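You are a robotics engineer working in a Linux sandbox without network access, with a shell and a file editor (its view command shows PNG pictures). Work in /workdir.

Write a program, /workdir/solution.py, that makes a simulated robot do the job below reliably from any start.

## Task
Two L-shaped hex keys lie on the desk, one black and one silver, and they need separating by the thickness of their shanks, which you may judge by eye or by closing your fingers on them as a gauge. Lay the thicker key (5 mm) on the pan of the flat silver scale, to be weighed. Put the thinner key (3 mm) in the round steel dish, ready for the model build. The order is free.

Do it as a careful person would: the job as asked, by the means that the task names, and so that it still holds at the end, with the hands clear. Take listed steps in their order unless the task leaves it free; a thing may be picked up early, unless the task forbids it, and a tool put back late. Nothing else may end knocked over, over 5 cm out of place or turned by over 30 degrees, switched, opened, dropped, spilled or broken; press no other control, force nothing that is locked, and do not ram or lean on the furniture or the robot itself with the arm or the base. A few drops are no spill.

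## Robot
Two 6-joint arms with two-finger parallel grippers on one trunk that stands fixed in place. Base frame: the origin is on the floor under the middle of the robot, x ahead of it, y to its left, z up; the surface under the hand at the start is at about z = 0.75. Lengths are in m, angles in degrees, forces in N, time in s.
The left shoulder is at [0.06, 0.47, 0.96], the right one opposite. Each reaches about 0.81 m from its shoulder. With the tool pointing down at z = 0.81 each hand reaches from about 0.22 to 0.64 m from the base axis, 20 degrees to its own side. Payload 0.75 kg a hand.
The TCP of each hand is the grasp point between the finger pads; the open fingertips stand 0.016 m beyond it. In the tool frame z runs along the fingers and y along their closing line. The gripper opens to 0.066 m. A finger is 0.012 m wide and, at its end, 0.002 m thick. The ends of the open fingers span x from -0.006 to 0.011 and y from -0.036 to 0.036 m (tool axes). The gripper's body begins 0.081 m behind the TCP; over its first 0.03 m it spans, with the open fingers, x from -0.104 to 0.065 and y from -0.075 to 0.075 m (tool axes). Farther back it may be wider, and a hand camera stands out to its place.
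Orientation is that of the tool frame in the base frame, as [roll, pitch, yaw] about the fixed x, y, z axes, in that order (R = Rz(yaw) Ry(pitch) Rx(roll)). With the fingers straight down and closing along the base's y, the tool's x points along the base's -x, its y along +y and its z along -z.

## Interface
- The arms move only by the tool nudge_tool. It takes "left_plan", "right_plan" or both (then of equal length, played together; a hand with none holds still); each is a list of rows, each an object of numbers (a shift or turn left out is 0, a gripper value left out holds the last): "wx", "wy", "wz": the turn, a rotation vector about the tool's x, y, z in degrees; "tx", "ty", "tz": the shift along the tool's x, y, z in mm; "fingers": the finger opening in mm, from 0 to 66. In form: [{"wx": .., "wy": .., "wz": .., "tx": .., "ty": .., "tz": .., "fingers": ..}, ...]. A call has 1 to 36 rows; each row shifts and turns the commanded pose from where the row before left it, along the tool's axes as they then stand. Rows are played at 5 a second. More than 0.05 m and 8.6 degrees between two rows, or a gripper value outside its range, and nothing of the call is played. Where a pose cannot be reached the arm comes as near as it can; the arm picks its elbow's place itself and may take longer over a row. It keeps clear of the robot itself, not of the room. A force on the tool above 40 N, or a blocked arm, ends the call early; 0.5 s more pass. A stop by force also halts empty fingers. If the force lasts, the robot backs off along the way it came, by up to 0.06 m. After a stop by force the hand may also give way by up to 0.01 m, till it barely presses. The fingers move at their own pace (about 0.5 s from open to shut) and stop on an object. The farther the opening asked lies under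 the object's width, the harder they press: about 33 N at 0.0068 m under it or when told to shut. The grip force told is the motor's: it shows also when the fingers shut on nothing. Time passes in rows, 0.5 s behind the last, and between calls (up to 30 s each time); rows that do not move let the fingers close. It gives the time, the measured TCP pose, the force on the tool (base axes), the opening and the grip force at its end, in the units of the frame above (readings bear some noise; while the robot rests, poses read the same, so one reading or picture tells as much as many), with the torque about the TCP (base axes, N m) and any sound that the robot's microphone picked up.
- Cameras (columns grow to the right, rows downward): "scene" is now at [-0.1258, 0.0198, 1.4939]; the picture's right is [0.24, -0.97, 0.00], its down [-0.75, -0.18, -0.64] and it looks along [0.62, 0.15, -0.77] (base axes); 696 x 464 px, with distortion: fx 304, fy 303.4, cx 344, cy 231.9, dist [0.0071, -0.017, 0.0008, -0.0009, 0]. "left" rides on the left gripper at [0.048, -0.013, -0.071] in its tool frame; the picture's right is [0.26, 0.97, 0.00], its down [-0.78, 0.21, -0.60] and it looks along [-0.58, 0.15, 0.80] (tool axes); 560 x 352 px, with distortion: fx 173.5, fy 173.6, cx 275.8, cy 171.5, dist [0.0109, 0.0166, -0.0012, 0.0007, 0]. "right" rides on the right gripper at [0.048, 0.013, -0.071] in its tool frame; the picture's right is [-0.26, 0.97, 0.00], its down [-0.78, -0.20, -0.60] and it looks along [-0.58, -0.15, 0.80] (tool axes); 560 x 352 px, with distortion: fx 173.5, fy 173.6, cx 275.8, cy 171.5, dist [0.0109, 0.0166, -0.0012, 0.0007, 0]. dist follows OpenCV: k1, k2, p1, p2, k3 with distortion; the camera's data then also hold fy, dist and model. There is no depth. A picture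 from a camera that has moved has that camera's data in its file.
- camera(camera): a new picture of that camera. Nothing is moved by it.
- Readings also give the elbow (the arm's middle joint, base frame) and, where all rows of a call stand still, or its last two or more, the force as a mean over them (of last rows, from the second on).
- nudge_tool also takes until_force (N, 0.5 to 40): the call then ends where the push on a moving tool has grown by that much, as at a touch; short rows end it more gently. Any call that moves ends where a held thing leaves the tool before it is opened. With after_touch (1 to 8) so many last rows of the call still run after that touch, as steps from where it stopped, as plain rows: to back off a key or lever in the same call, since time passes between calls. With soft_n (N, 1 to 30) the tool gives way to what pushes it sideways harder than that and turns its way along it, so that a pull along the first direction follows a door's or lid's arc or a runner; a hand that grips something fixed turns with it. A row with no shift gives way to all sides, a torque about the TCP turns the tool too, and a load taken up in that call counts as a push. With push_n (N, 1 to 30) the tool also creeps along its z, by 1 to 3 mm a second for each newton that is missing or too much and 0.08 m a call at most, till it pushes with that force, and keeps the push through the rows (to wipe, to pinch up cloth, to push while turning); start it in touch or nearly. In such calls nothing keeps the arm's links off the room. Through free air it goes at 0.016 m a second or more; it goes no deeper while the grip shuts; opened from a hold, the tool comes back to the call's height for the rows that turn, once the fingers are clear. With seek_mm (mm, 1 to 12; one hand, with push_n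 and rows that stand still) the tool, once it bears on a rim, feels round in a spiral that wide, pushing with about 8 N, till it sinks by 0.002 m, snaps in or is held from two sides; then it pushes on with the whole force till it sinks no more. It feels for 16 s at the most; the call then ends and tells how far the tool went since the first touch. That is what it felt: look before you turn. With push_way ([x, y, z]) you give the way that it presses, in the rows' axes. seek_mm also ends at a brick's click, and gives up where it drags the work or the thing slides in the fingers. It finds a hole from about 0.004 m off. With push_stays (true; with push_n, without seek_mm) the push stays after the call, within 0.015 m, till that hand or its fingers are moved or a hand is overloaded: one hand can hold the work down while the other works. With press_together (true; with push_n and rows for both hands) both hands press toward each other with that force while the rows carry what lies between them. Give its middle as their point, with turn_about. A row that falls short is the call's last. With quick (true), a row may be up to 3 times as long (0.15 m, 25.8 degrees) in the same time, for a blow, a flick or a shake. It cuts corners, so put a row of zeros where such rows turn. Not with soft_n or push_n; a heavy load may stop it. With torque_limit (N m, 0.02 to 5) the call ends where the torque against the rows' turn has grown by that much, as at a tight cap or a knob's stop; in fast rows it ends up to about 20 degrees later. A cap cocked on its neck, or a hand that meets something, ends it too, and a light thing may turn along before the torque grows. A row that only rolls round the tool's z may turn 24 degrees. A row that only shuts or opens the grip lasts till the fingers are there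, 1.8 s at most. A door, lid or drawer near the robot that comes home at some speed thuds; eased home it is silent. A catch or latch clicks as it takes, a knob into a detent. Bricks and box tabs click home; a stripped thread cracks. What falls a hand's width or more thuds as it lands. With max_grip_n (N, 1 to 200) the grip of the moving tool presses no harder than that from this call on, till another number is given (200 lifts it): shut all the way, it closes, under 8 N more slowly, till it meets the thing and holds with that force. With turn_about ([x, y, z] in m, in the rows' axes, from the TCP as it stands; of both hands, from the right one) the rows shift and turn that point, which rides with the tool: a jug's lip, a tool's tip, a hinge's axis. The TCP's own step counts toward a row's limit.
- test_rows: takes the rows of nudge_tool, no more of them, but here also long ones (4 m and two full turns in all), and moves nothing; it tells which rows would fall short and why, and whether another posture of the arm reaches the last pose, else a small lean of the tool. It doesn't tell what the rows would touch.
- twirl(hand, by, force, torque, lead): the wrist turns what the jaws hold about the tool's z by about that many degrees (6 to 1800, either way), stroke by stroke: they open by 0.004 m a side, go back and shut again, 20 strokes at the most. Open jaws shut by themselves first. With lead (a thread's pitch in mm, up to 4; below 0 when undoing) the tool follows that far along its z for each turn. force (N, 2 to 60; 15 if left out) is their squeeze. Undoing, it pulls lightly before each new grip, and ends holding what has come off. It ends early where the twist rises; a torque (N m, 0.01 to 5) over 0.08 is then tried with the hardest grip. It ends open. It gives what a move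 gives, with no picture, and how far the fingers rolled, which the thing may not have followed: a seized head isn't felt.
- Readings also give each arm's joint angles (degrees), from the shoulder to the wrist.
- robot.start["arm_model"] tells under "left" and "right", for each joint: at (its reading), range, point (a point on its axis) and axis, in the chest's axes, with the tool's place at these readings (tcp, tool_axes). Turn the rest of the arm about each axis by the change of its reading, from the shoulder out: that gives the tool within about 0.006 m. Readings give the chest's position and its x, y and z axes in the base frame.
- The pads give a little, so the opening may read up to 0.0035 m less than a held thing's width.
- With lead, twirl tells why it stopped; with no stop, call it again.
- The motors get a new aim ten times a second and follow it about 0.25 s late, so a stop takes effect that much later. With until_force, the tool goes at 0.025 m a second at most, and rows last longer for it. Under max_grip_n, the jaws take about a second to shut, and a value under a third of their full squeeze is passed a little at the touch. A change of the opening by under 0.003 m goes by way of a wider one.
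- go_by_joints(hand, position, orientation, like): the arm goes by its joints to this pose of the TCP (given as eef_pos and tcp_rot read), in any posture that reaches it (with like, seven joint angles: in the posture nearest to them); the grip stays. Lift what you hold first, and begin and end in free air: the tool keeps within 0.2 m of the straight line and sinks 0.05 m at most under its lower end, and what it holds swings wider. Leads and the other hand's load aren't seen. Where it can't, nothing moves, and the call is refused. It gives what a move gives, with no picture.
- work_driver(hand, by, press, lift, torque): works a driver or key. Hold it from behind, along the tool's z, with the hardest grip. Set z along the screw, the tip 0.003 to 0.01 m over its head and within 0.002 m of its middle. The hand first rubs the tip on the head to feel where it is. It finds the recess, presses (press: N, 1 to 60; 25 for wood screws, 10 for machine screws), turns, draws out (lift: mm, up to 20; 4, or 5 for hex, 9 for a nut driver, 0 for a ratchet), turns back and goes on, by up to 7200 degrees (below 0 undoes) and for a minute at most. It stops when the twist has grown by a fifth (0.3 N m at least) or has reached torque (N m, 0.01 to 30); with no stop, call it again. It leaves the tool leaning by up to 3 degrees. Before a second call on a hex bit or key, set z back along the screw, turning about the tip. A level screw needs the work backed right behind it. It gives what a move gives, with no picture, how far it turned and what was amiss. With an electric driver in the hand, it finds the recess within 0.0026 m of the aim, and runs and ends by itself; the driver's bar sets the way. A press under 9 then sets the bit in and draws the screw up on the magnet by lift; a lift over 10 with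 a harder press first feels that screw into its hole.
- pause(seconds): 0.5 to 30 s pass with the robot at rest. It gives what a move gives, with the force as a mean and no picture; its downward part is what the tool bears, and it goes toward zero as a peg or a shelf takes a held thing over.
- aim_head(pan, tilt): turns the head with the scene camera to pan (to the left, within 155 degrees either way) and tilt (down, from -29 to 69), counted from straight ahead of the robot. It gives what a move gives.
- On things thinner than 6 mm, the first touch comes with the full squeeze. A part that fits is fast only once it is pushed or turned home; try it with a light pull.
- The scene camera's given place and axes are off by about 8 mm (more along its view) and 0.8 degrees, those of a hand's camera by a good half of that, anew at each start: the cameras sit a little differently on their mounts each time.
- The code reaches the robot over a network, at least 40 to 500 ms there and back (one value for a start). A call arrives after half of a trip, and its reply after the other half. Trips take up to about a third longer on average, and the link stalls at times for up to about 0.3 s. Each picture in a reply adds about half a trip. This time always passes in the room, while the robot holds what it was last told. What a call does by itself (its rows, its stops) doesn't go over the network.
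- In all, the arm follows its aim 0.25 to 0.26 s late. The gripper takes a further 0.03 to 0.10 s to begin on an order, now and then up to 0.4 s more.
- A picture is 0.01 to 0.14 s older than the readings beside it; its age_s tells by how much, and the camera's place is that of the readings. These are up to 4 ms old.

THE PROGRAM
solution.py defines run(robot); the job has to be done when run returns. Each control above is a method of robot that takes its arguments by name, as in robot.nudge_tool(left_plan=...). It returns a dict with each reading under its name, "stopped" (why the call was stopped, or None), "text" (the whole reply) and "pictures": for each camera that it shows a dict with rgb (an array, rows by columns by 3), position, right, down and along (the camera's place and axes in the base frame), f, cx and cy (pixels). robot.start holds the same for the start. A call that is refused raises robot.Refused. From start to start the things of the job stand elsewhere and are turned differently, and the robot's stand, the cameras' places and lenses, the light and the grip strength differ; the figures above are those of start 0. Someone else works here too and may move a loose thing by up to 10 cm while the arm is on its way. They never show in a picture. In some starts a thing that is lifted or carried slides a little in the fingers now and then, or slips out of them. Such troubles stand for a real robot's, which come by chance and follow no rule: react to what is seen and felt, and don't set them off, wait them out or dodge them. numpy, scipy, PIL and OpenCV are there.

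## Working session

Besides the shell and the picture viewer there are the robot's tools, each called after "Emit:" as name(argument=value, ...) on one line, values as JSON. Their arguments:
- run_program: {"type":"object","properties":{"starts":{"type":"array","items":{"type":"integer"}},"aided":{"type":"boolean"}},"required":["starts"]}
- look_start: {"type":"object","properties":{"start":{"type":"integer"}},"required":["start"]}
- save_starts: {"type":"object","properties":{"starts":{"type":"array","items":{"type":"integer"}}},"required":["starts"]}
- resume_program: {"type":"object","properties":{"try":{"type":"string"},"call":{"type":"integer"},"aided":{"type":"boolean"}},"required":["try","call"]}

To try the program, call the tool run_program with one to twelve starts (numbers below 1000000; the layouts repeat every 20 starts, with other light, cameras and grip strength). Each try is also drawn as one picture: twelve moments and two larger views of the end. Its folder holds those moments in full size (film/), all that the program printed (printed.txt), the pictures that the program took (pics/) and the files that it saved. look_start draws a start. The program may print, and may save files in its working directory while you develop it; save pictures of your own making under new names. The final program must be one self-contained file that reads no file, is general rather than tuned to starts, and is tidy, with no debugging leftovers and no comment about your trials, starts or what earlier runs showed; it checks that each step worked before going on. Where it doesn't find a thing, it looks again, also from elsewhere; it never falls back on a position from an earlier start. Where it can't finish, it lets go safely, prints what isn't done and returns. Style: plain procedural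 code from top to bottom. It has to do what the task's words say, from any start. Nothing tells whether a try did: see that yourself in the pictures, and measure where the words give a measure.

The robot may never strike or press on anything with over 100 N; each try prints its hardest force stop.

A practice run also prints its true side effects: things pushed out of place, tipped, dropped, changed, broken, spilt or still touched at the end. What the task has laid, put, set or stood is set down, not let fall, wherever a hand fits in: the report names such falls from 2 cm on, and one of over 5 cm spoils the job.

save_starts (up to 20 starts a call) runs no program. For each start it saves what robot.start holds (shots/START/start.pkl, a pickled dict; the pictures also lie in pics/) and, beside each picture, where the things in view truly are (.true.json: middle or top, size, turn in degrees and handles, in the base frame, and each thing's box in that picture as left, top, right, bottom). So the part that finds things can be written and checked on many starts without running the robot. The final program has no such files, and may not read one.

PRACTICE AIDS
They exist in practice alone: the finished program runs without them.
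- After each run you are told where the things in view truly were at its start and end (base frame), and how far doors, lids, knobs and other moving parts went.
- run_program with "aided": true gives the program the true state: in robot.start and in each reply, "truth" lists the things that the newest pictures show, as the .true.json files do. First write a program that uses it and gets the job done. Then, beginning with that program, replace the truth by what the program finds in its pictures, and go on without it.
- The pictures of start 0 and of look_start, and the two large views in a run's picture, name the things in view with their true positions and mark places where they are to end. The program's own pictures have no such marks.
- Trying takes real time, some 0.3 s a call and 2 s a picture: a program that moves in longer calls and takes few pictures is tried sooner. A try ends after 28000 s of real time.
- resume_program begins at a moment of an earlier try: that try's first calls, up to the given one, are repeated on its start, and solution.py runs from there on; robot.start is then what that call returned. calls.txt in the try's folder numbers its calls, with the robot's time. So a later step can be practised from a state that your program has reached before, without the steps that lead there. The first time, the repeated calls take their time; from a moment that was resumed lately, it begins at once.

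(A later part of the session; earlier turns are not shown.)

Emit:
run_program(starts=[3000,3001,3002,3003,3004,3005,3006,3007,3008,3009])

```text
start 3000: the program ran to its end; ended at 153 s after 110 calls; force stops 0; side effects: none; picture: runs/041_start3000/film.png
truly, at the start (base frame, m): 5 mm black hex key middle [0.356, 0.022, 0.752], turned -27.0 degrees; parts scale pan top [0.608, 0.12, 0.768], turned -90.0 degrees; 3 mm silver hex key middle [0.486, -0.108, 0.751], turned -175.0 degrees; steel parts dish middle [0.584, -0.245, 0.76], turned -78.0 degrees; parts scale tare button middle [0.504, 0.065, 0.769], slid to -0.0 (shut 0.0, open 0.002); parts scale middle [0.59, 0.12, 0.759], turned -90.0 degrees; hub carrier middle [0.618, -0.414, 0.766], turned -70.0 degrees
truly, at the end (base frame, m): 5 mm black hex key middle [0.626, 0.117, 0.77], turned -116.0 degrees; parts scale pan top [0.608, 0.12, 0.768], turned -90.0 degrees; 3 mm silver hex key middle [0.588, -0.246, 0.755], turned -154.0 degrees; steel parts dish middle [0.585, -0.244, 0.76], turned -78.0 degrees; hub carrier middle [0.618, -0.414, 0.766], turned -70.0 degrees; hub carrier middle [0.617, -0.462, 0.766], turned -120.0 degrees; model shock absorber middle [0.617, -0.515, 0.757], turned -90.0 degrees; model shock absorber middle [0.616, -0.55, 0.757], turned -90.0 degrees; small screwdriver middle [0.686, 0.364, 0.758], turned 7.0 degrees; instruction sheet middle [0.435, 0.75, 0.75], its own corners [[0.323, 0.813, 0.75], [0.338, 0.665, 0.75], [0.547, 0.687, 0.75], [0.532, 0.834, 0.75]], 100% lying open
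truly, parts that move: parts scale tare button slides from 0 (shut) to 2 (open) mm: -0 at the start, -0 to -0 on the way, -0 at the end; right suspension arm turns from 0 (shut) to 22 (open) degrees: -0 at the start, -0 to -0 on the way, -0 at the end; crown gear turns from 0 (shut) to 360 (open) degrees: -0 at the start, -0 to -0 on the way, -0 at the end; left suspension arm turns from 0 (shut) to 22 (open) degrees: -0 at the start, -0 to -0 on the way, -0 at the end; tester knob turns from 0 (shut) to 135 (open) degrees: 45 at the start, 45 to 45 on the way, 45 at the end; tester switch slides from 0 (shut) to 10 (open) mm: 0 at the start, 0 to 0 on the way, 0 at the end; shock absorber rod slides from 0 (shut) to 11 (open) mm: -0 at the start, -0 to -0 on the way, -0 at the end
Holding the thick key; the fingers read 4.7 mm.
Holding the thin key; the fingers read 2.0 mm.
Done: the thick key to the scale.
Done: the thin key to the dish.

start 3001: the program ran to its end; ended at 161 s after 99 calls; force stops 0; side effects: none; picture: runs/041_start3001/film.png
truly, at the start (base frame, m): 5 mm black hex key middle [0.246, 0.159, 0.752], turned -133.0 degrees; parts scale pan top [0.508, 0.17, 0.768], turned -90.0 degrees; 3 mm silver hex key middle [0.392, -0.078, 0.751], turned 28.0 degrees; steel parts dish middle [0.494, -0.142, 0.76], turned -75.0 degrees; parts scale tare button middle [0.404, 0.115, 0.769], slid to -0.0 (shut 0.0, open 0.002); parts scale middle [0.49, 0.17, 0.759], turned -90.0 degrees; drive shaft middle [0.578, -0.29, 0.753], turned -94.0 degrees; hub carrier middle [0.518, -0.364, 0.766], turned -70.0 degrees; drive shaft middle [0.6, -0.29, 0.753], turned -84.0 degrees; hub carrier middle [0.517, -0.412, 0.766], turned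 -120.0 degrees
truly, at the end (base frame, m): 5 mm black hex key middle [0.517, 0.167, 0.77], turned -97.0 degrees; parts scale pan top [0.508, 0.17, 0.768], turned -90.0 degrees; 3 mm silver hex key middle [0.495, -0.146, 0.755], turned 31.0 degrees; steel parts dish middle [0.498, -0.145, 0.76], turned -74.0 degrees; wheel nut middle [0.515, -0.365, 0.78], turned -70.0 degrees; hub carrier middle [0.517, -0.412, 0.766], turned -120.0 degrees; hub carrier middle [0.518, -0.364, 0.766], turned -70.0 degrees; model shock absorber middle [0.517, -0.465, 0.757], turned -90.0 degrees; model shock absorber middle [0.517, -0.5, 0.757], turned -90.0 degrees; small screwdriver middle [0.586, 0.414, 0.758], turned 7.0 degrees; tester knob middle [0.62, -0.445, 0.782], turned to 45.0 degrees (shut 0.0, open 135.0); drive shaft middle [0.578, -0.29, 0.753], turned -94.0 degrees; parts scale middle [0.49, 0.17, 0.759], turned -90.0 degrees; parts scale tare button middle [0.404, 0.115, 0.769], slid to -0.0 (shut 0.0, open 0.002); servo tester middle [0.631, -0.445, 0.763], turned -90.0 degrees; drive shaft middle [0.6, -0.29, 0.753], turned -84.0 degrees
truly, parts that move: parts scale tare button slides from 0 (shut) to 2 (open) mm: -0 at the start, -0 to -0 on the way, -0 at the end; shock absorber rod slides from 0 (shut) to 11 (open) mm: -0 at the start, -0 to -0 on the way, -0 at the end; tester knob turns from 0 (shut) to 135 (open) degrees: 45 at the start, 45 to 45 on the way, 45 at the end; tester switch slides from 0 (shut) to 10 (open) mm: 0 at the start, 0 to 0 on the way, 0 at the end; right suspension arm turns from 0 (shut) to 22 (open) degrees: -0 at the start, -0 to -0 on the way, -0 at the end
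Holding the thick key; the fingers read 4.6 mm.
Holding the thin key; the fingers read 2.0 mm.
Done: the thick key to the scale.
Done: the thin key to the dish.

start 3002: the program ran to its end; ended at 127 s after 106 calls; force stops 0; side effects: none; picture: runs/041_start3002/film.png
truly, at the start (base frame, m): 5 mm black hex key middle [0.336, 0.236, 0.752], turned 123.0 degrees; parts scale pan top [0.558, 0.12, 0.768], turned -90.0 degrees; 3 mm silver hex key middle [0.384, -0.097, 0.751], turned 108.0 degrees; steel parts dish middle [0.526, -0.078, 0.76], turned 172.0 degrees; parts scale tare button middle [0.454, 0.065, 0.769], slid to -0.0 (shut 0.0, open 0.002); parts scale middle [0.54, 0.12, 0.759], turned -90.0 degrees; small screwdriver middle [0.636, 0.364, 0.758], turned 7.0 degrees
truly, at the end (base frame, m): 5 mm black hex key middle [0.564, 0.114, 0.77], turned -153.0 degrees; parts scale pan top [0.558, 0.12, 0.768], turned -90.0 degrees; 3 mm silver hex key middle [0.529, -0.081, 0.756], turned -13.0 degrees; steel parts dish middle [0.524, -0.082, 0.76], turned 172.0 degrees; hub carrier middle [0.568, -0.414, 0.766], turned -70.0 degrees; hub carrier middle [0.567, -0.462, 0.766], turned -120.0 degrees; model shock absorber middle [0.567, -0.515, 0.757], turned -90.0 degrees; model shock absorber middle [0.566, -0.55, 0.757], turned -90.0 degrees; small screwdriver middle [0.636, 0.364, 0.758], turned 7.0 degrees; drive shaft middle [0.628, -0.34, 0.753], turned -94.0 degrees; instruction sheet middle [0.385, 0.75, 0.75], its own corners [[0.273, 0.813, 0.75], [0.288, 0.665, 0.75], [0.497, 0.687, 0.75], [0.482, 0.834, 0.75]], 100% lying open; drive shaft middle [0.65, -0.34, 0.753], turned -84.0 degrees; tester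 knob middle [0.67, -0.495, 0.782], turned to 45.0 degrees (shut 0.0, open 135.0); art brush middle [0.65, 0.508, 0.755], turned -1.0 degrees
truly, parts that move: parts scale tare button slides from 0 (shut) to 2 (open) mm: -0 at the start, -0 to -0 on the way, -0 at the end; shock absorber rod slides from 0 (shut) to 11 (open) mm: -0 at the start, -0 to -0 on the way, -0 at the end; tester switch slides from 0 (shut) to 10 (open) mm: 0 at the start, 0 to 0 on the way, 0 at the end; tester knob turns from 0 (shut) to 135 (open) degrees: 45 at the start, 45 to 45 on the way, 45 at the end; right suspension arm turns from 0 (shut) to 22 (open) degrees: -0 at the start, -0 to -0 on the way, -0 at the end; crown gear turns from 0 (shut) to 360 (open) degrees: -0 at the start, -0 to -0 on the way, -0 at the end
Holding the thick key; the fingers read 4.8 mm.
Holding the thin key; the fingers read 2.2 mm.
Done: the thick key to the scale.
Done: the thin key to the dish.

start 3003: the program ran to its end; ended at 165 s after 140 calls; force stops 0; side effects: none; picture: runs/041_start3003/film.png
truly, at the start (base frame, m): 5 mm black hex key middle [0.37, -0.019, 0.752], turned 147.0 degrees; parts scale pan top [0.558, 0.12, 0.768], turned -90.0 degrees; 3 mm silver hex key middle [0.384, -0.189, 0.751], turned -161.0 degrees; steel parts dish middle [0.537, -0.137, 0.76], turned -121.0 degrees; parts scale tare button middle [0.454, 0.065, 0.769], slid to -0.0 (shut 0.0, open 0.002); parts scale middle [0.54, 0.12, 0.759], turned -90.0 degrees
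truly, at the end (base frame, m): 5 mm black hex key middle [0.561, 0.118, 0.77], turned -167.0 degrees; parts scale pan top [0.558, 0.12, 0.768], turned -90.0 degrees; 3 mm silver hex key middle [0.534, -0.132, 0.755], turned -88.0 degrees; steel parts dish middle [0.533, -0.137, 0.76], turned -122.0 degrees; hub carrier middle [0.568, -0.414, 0.766], turned -70.0 degrees; hub carrier middle [0.567, -0.462, 0.766], turned -120.0 degrees; model shock absorber middle [0.567, -0.515, 0.757], turned -90.0 degrees; model shock absorber middle [0.566, -0.55, 0.757], turned -90.0 degrees; small screwdriver middle [0.636, 0.364, 0.758], turned 7.0 degrees; drive shaft middle [0.628, -0.34, 0.753], turned -94.0 degrees; instruction sheet middle [0.385, 0.75, 0.75], its own corners [[0.273, 0.813, 0.75], [0.288, 0.665, 0.75], [0.497, 0.687, 0.75], [0.482, 0.834, 0.75]], 100% lying open; tester knob middle [0.67, -0.495, 0.782], turned to 45.0 degrees (shut 0.0, open 135.0); drive shaft middle [0.65, -0.34, 0.753], turned -84.0 degrees; art brush middle [0.65, 0.508, 0.755], turned -1.0 degrees; servo tester middle [0.681, -0.495, 0.763], turned -90.0 degrees
truly, parts that move: parts scale tare button slides from 0 (shut) to 2 (open) mm: -0 at the start, -0 to -0 on the way, -0 at the end; tester knob turns from 0 (shut) to 135 (open) degrees: 45 at the start, 45 to 45 on the way, 45 at the end; tester switch slides from 0 (shut) to 10 (open) mm: 0 at the start, 0 to 0 on the way, 0 at the end; right suspension arm turns from 0 (shut) to 22 (open) degrees: -0 at the start, -0 to -0 on the way, -0 at the end; crown gear turns from 0 (shut) to 360 (open) degrees: -0 at the start, -0 to -0 on the way, -0 at the end; pinion shaft turns from 0 (shut) to 360 (open) degrees: -0 at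 the start, -0 to -0 on the way, -0 at the end
Holding the thick key; the fingers read 4.8 mm.
The key slipped from the fingers.
Holding the thin key; the fingers read 2.0 mm.
Holding the thick key; the fingers read 4.8 mm.
Done: the thick key to the scale.
Done: the thin key to the dish.

start 3004: the program ran to its end; ended at 121 s after 101 calls; force stops 0; side effects: none; picture: runs/041_start3004/film.png
truly, at the start (base frame, m): 5 mm black hex key middle [0.302, 0.241, 0.752], turned -178.0 degrees; parts scale pan top [0.508, 0.17, 0.768], turned -90.0 degrees; 3 mm silver hex key middle [0.315, 0.003, 0.751], turned -129.0 degrees; steel parts dish middle [0.463, 0.006, 0.76], turned 170.0 degrees; steel washer middle [0.482, -0.016, 0.755], turned 170.0 degrees; parts scale middle [0.49, 0.17, 0.759], turned -90.0 degrees; parts scale tare button middle [0.404, 0.115, 0.769], slid to -0.0 (shut 0.0, open 0.002); steel washer middle [0.489, 0.005, 0.755], turned -150.0 degrees; small screwdriver middle [0.586, 0.414, 0.758], turned 7.0 degrees; white cap middle [0.66, 0.361, 0.758], turned 39.0 degrees; thread lock tube middle [0.679, 0.338, 0.756], turned 39.0 degrees; drive shaft middle [0.578, -0.29, 0.753], turned -94.0 degrees; art brush middle [0.615, 0.53, 0.755], turned 2.0 degrees; gearbox cover middle [0.688, -0.082, 0.761], turned 176.0 degrees; drive shaft middle [0.6, -0.29, 0.753], turned -84.0 degrees; hub carrier middle [0.518, -0.364, 0.766], turned -70.0 degrees
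truly, at the end (base frame, m): 5 mm black hex key middle [0.513, 0.166, 0.77], turned 171.0 degrees; parts scale pan top [0.508, 0.17, 0.768], turned -90.0 degrees; 3 mm silver hex key middle [0.456, 0.009, 0.755], turned -58.0 degrees; steel parts dish middle [0.462, 0.005, 0.76], turned 169.0 degrees; hub carrier middle [0.517, -0.412, 0.766], turned -120.0 degrees; model shock absorber middle [0.517, -0.465, 0.757], turned -90.0 degrees; hub carrier middle [0.518, -0.364, 0.766], turned -70.0 degrees; model shock absorber middle [0.517, -0.5, 0.757], turned -90.0 degrees; small screwdriver middle [0.586, 0.414, 0.758], turned 7.0 degrees; tester knob middle [0.62, -0.445, 0.782], turned to 45.0 degrees (shut 0.0, open 135.0); drive shaft middle [0.578, -0.29, 0.753], turned -94.0 degrees; parts scale middle [0.49, 0.17, 0.759], turned -90.0 degrees; parts scale tare button middle [0.404, 0.115, 0.769], slid to -0.0 (shut 0.0, open 0.002); servo tester middle [0.631, -0.445, 0.763], turned -90.0 degrees; drive shaft middle [0.6, -0.29, 0.753], turned -84.0 degrees; narrow model wheel middle [0.525, -0.685, 0.771], turned -40.0 degrees
truly, parts that move: parts scale tare button slides from 0 (shut) to 2 (open) mm: -0 at the start, -0 to -0 on the way, -0 at the end; tester knob turns from 0 (shut) to 135 (open) degrees: 45 at the start, 45 to 45 on the way, 45 at the end; right suspension arm turns from 0 (shut) to 22 (open) degrees: -0 at the start, -0 to -0 on the way, -0 at the end
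Holding the thick key; the fingers read 4.7 mm.
Holding the thin key; the fingers read 2.0 mm.
Done: the thick key to the scale.
Done: the thin key to the dish.

start 3005: the program ran to its end; ended at 127 s after 102 calls; force stops 0; side effects: none; picture: runs/041_start3005/film.png
truly, at the start (base frame, m): 5 mm black hex key middle [0.411, 0.042, 0.752], turned 50.0 degrees; parts scale pan top [0.608, 0.07, 0.768], turned -90.0 degrees; 3 mm silver hex key middle [0.462, -0.268, 0.751], turned 165.0 degrees; steel parts dish middle [0.475, -0.126, 0.76], turned -140.0 degrees; steel washer middle [0.503, -0.126, 0.755], turned -140.0 degrees; parts scale tare button middle [0.504, 0.015, 0.769], slid to -0.0 (shut 0.0, open 0.002); parts scale middle [0.59, 0.07, 0.759], turned -90.0 degrees; hub carrier middle [0.618, -0.464, 0.766], turned -70.0 degrees; drive shaft middle [0.678, -0.39, 0.753], turned -94.0 degrees; small screwdriver middle [0.685, 0.314, 0.758], turned 7.0 degrees
truly, at the end (base frame, m): 5 mm black hex key middle [0.602, 0.063, 0.77], turned -146.0 degrees; parts scale pan top [0.608, 0.07, 0.768], turned -90.0 degrees; 3 mm silver hex key middle [0.475, -0.125, 0.756], turned -172.0 degrees; steel parts dish middle [0.476, -0.125, 0.76], turned -140.0 degrees; instruction sheet middle [0.435, 0.7, 0.75], its own corners [[0.323, 0.763, 0.75], [0.338, 0.615, 0.75], [0.547, 0.637, 0.75], [0.532, 0.784, 0.75]], 100% lying open; hub carrier middle [0.618, -0.464, 0.766], turned -70.0 degrees; hub carrier middle [0.617, -0.512, 0.766], turned -120.0 degrees; model shock absorber middle [0.616, -0.565, 0.757], turned -90.0 degrees; model shock absorber middle [0.616, -0.6, 0.757], turned -90.0 degrees; shock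 absorber rod middle [0.642, -0.565, 0.757], slid to -0.0 (shut 0.0, open 0.011); small screwdriver middle [0.685, 0.314, 0.758], turned 7.0 degrees
truly, parts that move: parts scale tare button slides from 0 (shut) to 2 (open) mm: -0 at the start, -0 to -0 on the way, -0 at the end; shock absorber rod slides from 0 (shut) to 11 (open) mm: -0 at the start, -0 to -0 on the way, -0 at the end; right suspension arm turns from 0 (shut) to 22 (open) degrees: -0 at the start, -0 to -0 on the way, -0 at the end; crown gear turns from 0 (shut) to 360 (open) degrees: -0 at the start, -0 to -0 on the way, -0 at the end; tester switch slides from 0 (shut) to 10 (open) mm: 0 at the start, 0 to 0 on the way, 0 at the end
Holding the thick key; the fingers read 4.6 mm.
Holding the thin key; the fingers read 2.1 mm.
Done: the thick key to the scale.
Done: the thin key to the dish.

start 3006: the program ran to its end; ended at 176 s after 103 calls; force stops 0; side effects: none; picture: runs/041_start3006/film.png
truly, at the start (base frame, m): 5 mm black hex key middle [0.33, -0.026, 0.752], turned -99.0 degrees; parts scale pan top [0.508, 0.07, 0.768], turned -90.0 degrees; 3 mm silver hex key middle [0.376, -0.181, 0.751], turned 71.0 degrees; steel parts dish middle [0.504, -0.169, 0.76], turned -109.0 degrees; parts scale tare button middle [0.404, 0.015, 0.769], slid to -0.0 (shut 0.0, open 0.002); parts scale middle [0.49, 0.07, 0.759], turned -90.0 degrees; steel washer middle [0.509, -0.143, 0.755], turned -69.0 degrees; drive shaft middle [0.578, -0.39, 0.753], turned -94.0 degrees; hub carrier middle [0.518, -0.464, 0.766], turned -70.0 degrees; drive shaft middle [0.6, -0.39, 0.753], turned -84.0 degrees; small screwdriver middle [0.585, 0.314, 0.758], turned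 7.0 degrees; gearbox cover middle [0.688, -0.182, 0.761], turned 176.0 degrees; hub carrier middle [0.517, -0.512, 0.766], turned -120.0 degrees; model rear wing middle [0.69, -0.4, 0.781], turned -6.0 degrees
truly, at the end (base frame, m): 5 mm black hex key middle [0.522, 0.071, 0.77], turned -123.0 degrees; parts scale pan top [0.508, 0.07, 0.768], turned -90.0 degrees; 3 mm silver hex key middle [0.503, -0.169, 0.756], turned 61.0 degrees; steel parts dish middle [0.503, -0.168, 0.76], turned -109.0 degrees; hub carrier middle [0.518, -0.464, 0.766], turned -70.0 degrees; hub carrier middle [0.517, -0.512, 0.766], turned -120.0 degrees; model shock absorber middle [0.516, -0.565, 0.757], turned -90.0 degrees; small screwdriver middle [0.585, 0.314, 0.758], turned 7.0 degrees; drive shaft middle [0.578, -0.39, 0.753], turned -94.0 degrees; model shock absorber middle [0.516, -0.6, 0.757], turned -90.0 degrees; instruction sheet middle [0.335, 0.7, 0.75], its own corners [[0.223, 0.763, 0.75], [0.238, 0.615, 0.75], [0.447, 0.637, 0.75], [0.432, 0.784, 0.75]], 100% lying open; drive shaft middle [0.6, -0.39, 0.753], turned -84.0 degrees; art brush middle [0.6, 0.458, 0.755], turned -1.0 degrees; tester knob middle [0.62, -0.545, 0.782], turned to 45.0 degrees (shut 0.0, open 135.0); art brush middle [0.615, 0.43, 0.755], turned 2.0 degrees; servo tester middle [0.631, -0.545, 0.763], turned -90.0 degrees
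truly, parts that move: parts scale tare button slides from 0 (shut) to 2 (open) mm: -0 at the start, -0 to -0 on the way, -0 at the end; tester knob turns from 0 (shut) to 135 (open) degrees: 45 at the start, 45 to 45 on the way, 45 at the end; right suspension arm turns from 0 (shut) to 22 (open) degrees: -0 at the start, -0 to -0 on the way, -0 at the end; crown gear turns from 0 (shut) to 360 (open) degrees: -0 at the start, -0 to -0 on the way, -0 at the end
Holding the thick key; the fingers read 4.8 mm.
Holding the thin key; the fingers read 2.2 mm.
Done: the thick key to the scale.
Done: the thin key to the dish.

start 3007: the program ran to its end; ended at 146 s after 104 calls; force stops 0; side effects: none; picture: runs/041_start3007/film.png
truly, at the start (base frame, m): 5 mm black hex key middle [0.369, -0.01, 0.752], turned 150.0 degrees; parts scale pan top [0.608, 0.07, 0.768], turned -90.0 degrees; 3 mm silver hex key middle [0.391, -0.172, 0.751], turned -141.0 degrees; steel parts dish middle [0.54, -0.259, 0.76], turned -137.0 degrees; steel washer middle [0.557, -0.239, 0.755], turned -97.0 degrees; steel washer middle [0.568, -0.257, 0.755], turned -137.0 degrees; hub carrier middle [0.618, -0.464, 0.766], turned -70.0 degrees; drive shaft middle [0.678, -0.39, 0.753], turned -94.0 degrees; parts scale tare button middle [0.504, 0.015, 0.769], slid to -0.0 (shut 0.0, open 0.002); drive shaft middle [0.7, -0.39, 0.753], turned -84.0 degrees; hub carrier middle [0.617, -0.512, 0.766], turned -120.0 degrees; model shock absorber middle [0.616, -0.565, 0.757], turned -90.0 degrees; parts scale middle [0.59, 0.07, 0.759], turned -90.0 degrees; model rear wing middle [0.79, -0.4, 0.781], turned -6.0 degrees; gearbox cover middle [0.788, -0.182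, 0.761], turned 176.0 degrees; model shock absorber middle [0.616, -0.6, 0.757], turned -90.0 degrees
truly, at the end (base frame, m): 5 mm black hex key middle [0.615, 0.078, 0.77], turned -133.0 degrees; parts scale pan top [0.608, 0.07, 0.768], turned -90.0 degrees; 3 mm silver hex key middle [0.544, -0.262, 0.756], turned -150.0 degrees; steel parts dish middle [0.54, -0.259, 0.76], turned -137.0 degrees; hub carrier middle [0.618, -0.464, 0.766], turned -70.0 degrees; instruction sheet middle [0.435, 0.7, 0.75], its own corners [[0.323, 0.763, 0.75], [0.338, 0.615, 0.75], [0.547, 0.637, 0.75], [0.532, 0.784, 0.75]], 100% lying open; hub carrier middle [0.617, -0.512, 0.766], turned -120.0 degrees; model shock absorber middle [0.616, -0.565, 0.757], turned -90.0 degrees; model shock absorber middle [0.616, -0.6, 0.757], turned -90.0 degrees; small screwdriver middle [0.685, 0.314, 0.758], turned 7.0 degrees
truly, parts that move: parts scale tare button slides from 0 (shut) to 2 (open) mm: -0 at the start, -0 to -0 on the way, -0 at the end; right suspension arm turns from 0 (shut) to 22 (open) degrees: -0 at the start, -0 to -0 on the way, -0 at the end; crown gear turns from 0 (shut) to 360 (open) degrees: -0 at the start, -0 to -0 on the way, -0 at the end; left suspension arm turns from 0 (shut) to 22 (open) degrees: -0 at the start, -0 to -0 on the way, -0 at the end; tester knob turns from 0 (shut) to 135 (open) degrees: 45 at the start, 45 to 45 on the way, 45 at the end; tester switch slides from 0 (shut) to 10 (open) mm: 0 at the start, 0 to 0 on the way, 0 at the end; shock absorber rod slides from 0 (shut) to 11 (open) mm: -0 at the start, -0 to -0 on the way, -0 at the end
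Holding the thick key; the fingers read 4.6 mm.
Holding the thin key; the fingers read 2.0 mm.
Done: the thick key to the scale.
Done: the thin key to the dish.

start 3008: the program ran to its end; ended at 191 s after 138 calls; force stops 0; side effects: none; picture: runs/041_start3008/film.png
truly, at the start (base frame, m): 5 mm black hex key middle [0.3, 0.048, 0.752], turned 56.0 degrees; parts scale pan top [0.558, 0.07, 0.768], turned -90.0 degrees; 3 mm silver hex key middle [0.433, -0.26, 0.751], turned -34.0 degrees; steel parts dish middle [0.427, -0.096, 0.76], turned -109.0 degrees; steel washer middle [0.433, -0.07, 0.755], turned -69.0 degrees; parts scale tare button middle [0.454, 0.015, 0.769], slid to -0.0 (shut 0.0, open 0.002); parts scale middle [0.54, 0.07, 0.759], turned -90.0 degrees; hub carrier middle [0.568, -0.464, 0.766], turned -70.0 degrees; drive shaft middle [0.628, -0.39, 0.753], turned -94.0 degrees; drive shaft middle [0.65, -0.39, 0.753], turned -84.0 degrees; hub carrier middle [0.567, -0.511, 0.766], turned -120.0 degrees
truly, at the end (base frame, m): 5 mm black hex key middle [0.562, 0.054, 0.77], turned -148.0 degrees; parts scale pan top [0.558, 0.07, 0.768], turned -90.0 degrees; 3 mm silver hex key middle [0.429, -0.094, 0.755], turned -4.0 degrees; steel parts dish middle [0.43, -0.091, 0.76], turned -109.0 degrees; hub carrier middle [0.568, -0.464, 0.766], turned -70.0 degrees; hub carrier middle [0.567, -0.511, 0.766], turned -120.0 degrees; instruction sheet middle [0.385, 0.7, 0.75], its own corners [[0.273, 0.763, 0.75], [0.288, 0.615, 0.75], [0.497, 0.637, 0.75], [0.482, 0.785, 0.75]], 100% lying open; model shock absorber middle [0.567, -0.565, 0.757], turned -90.0 degrees; model shock absorber middle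 [0.567, -0.6, 0.757], turned -90.0 degrees; small screwdriver middle [0.635, 0.314, 0.758], turned 7.0 degrees; drive shaft middle [0.628, -0.39, 0.753], turned -94.0 degrees; drive shaft middle [0.65, -0.39, 0.753], turned -84.0 degrees; art brush middle [0.65, 0.458, 0.755], turned -1.0 degrees; tester knob middle [0.67, -0.545, 0.782], turned to 45.0 degrees (shut 0.0, open 135.0); steel washer middle [0.454, -0.078, 0.755], turned -109.0 degrees; art brush middle [0.665, 0.43, 0.755], turned 2.0 degrees
truly, parts that move: parts scale tare button slides from 0 (shut) to 2 (open) mm: -0 at the start, -0 to -0 on the way, -0 at the end; tester knob turns from 0 (shut) to 135 (open) degrees: 45 at the start, 45 to 45 on the way, 45 at the end; tester switch slides from 0 (shut) to 10 (open) mm: 0 at the start, 0 to 0 on the way, 0 at the end; shock absorber rod slides from 0 (shut) to 11 (open) mm: -0 at the start, -0 to -0 on the way, -0 at the end; right suspension arm turns from 0 (shut) to 22 (open) degrees: -0 at the start, -0 to -0 on the way, -0 at the end; crown gear turns from 0 (shut) to 360 (open) degrees: -0 at the start, -0 to -0 on the way, -0 at the end
Holding the thick key; the fingers read 4.7 mm.
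The key slipped from the fingers.
Holding the thin key; the fingers read 2.1 mm.
Holding the thick key; the fingers read 4.7 mm.
Done: the thick key to the scale.
Done: the thin key to the dish.

start 3009: the program ran to its end; ended at 138 s after 113 calls; force stops 0; side effects: none; picture: runs/041_start3009/film.png
truly, at the start (base frame, m): 5 mm black hex key middle [0.316, 0.273, 0.752], turned -46.0 degrees; parts scale pan top [0.508, 0.17, 0.768], turned -90.0 degrees; 3 mm silver hex key middle [0.419, 0.004, 0.751], turned 13.0 degrees; steel parts dish middle [0.482, -0.082, 0.76], turned -68.0 degrees; steel washer middle [0.469, -0.059, 0.755], turned -28.0 degrees; small screwdriver middle [0.586, 0.414, 0.758], turned 7.0 degrees; steel washer middle [0.49, -0.055, 0.755], turned -68.0 degrees; parts scale middle [0.49, 0.17, 0.759], turned -90.0 degrees; parts scale tare button middle [0.404, 0.115, 0.769], slid to -0.0 (shut 0.0, open 0.002); white cap middle [0.66, 0.361, 0.758], turned 39.0 degrees; thread lock tube middle [0.679, 0.338, 0.756], turned 39.0 degrees; art brush middle [0.615, 0.53, 0.755], turned 2.0 degrees; art brush middle [0.6, 0.558, 0.755], turned -1.0 degrees; drive shaft middle [0.578, -0.29, 0.753], turned -94.0 degrees; hub carrier middle [0.518, -0.364, 0.766], turned -70.0 degrees; drive shaft middle [0.6, -0.29, 0.753], turned -84.0 degrees
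truly, at the end (base frame, m): 5 mm black hex key middle [0.507, 0.17, 0.77], turned -50.0 degrees; parts scale pan top [0.508, 0.17, 0.768], turned -90.0 degrees; 3 mm silver hex key middle [0.478, -0.085, 0.755], turned 21.0 degrees; steel parts dish middle [0.483, -0.082, 0.76], turned -67.0 degrees; hub carrier middle [0.517, -0.412, 0.766], turned -120.0 degrees; hub carrier middle [0.518, -0.364, 0.766], turned -70.0 degrees; model shock absorber middle [0.517, -0.465, 0.757], turned -90.0 degrees; model shock absorber middle [0.517, -0.5, 0.757], turned -90.0 degrees; small screwdriver middle [0.586, 0.414, 0.758], turned 7.0 degrees; tester knob middle [0.62, -0.445, 0.782], turned to 45.0 degrees (shut 0.0, open 135.0); drive shaft middle [0.578, -0.29, 0.753], turned -94.0 degrees; parts scale middle [0.49, 0.17, 0.759], turned -90.0 degrees; parts scale tare button middle [0.404, 0.115, 0.769], slid to -0.0 (shut 0.0, open 0.002); servo tester middle [0.631, -0.445, 0.763], turned -90.0 degrees; drive shaft middle [0.6, -0.29, 0.753], turned -84.0 degrees; art brush middle [0.6, 0.558, 0.755], turned -1.0 degrees
truly, parts that move: parts scale tare button slides from 0 (shut) to 2 (open) mm: -0 at the start, -0 to -0 on the way, -0 at the end; shock absorber rod slides from 0 (shut) to 11 (open) mm: -0 at the start, -0 to -0 on the way, -0 at the end; tester knob turns from 0 (shut) to 135 (open) degrees: 45 at the start, 45 to 45 on the way, 45 at the end; tester switch slides from 0 (shut) to 10 (open) mm: 0 at the start, 0 to 0 on the way, 0 at the end; right suspension arm turns from 0 (shut) to 22 (open) degrees: -0 at the start, -0 to -0 on the way, -0 at the end
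The fingers could not be lined up with the thick key; looking again.
Holding the thin key; the fingers read 2.0 mm.
Holding the thick key; the fingers read 4.8 mm.
Done: the thick key to the scale.
Done: the thin key to the dish.
```

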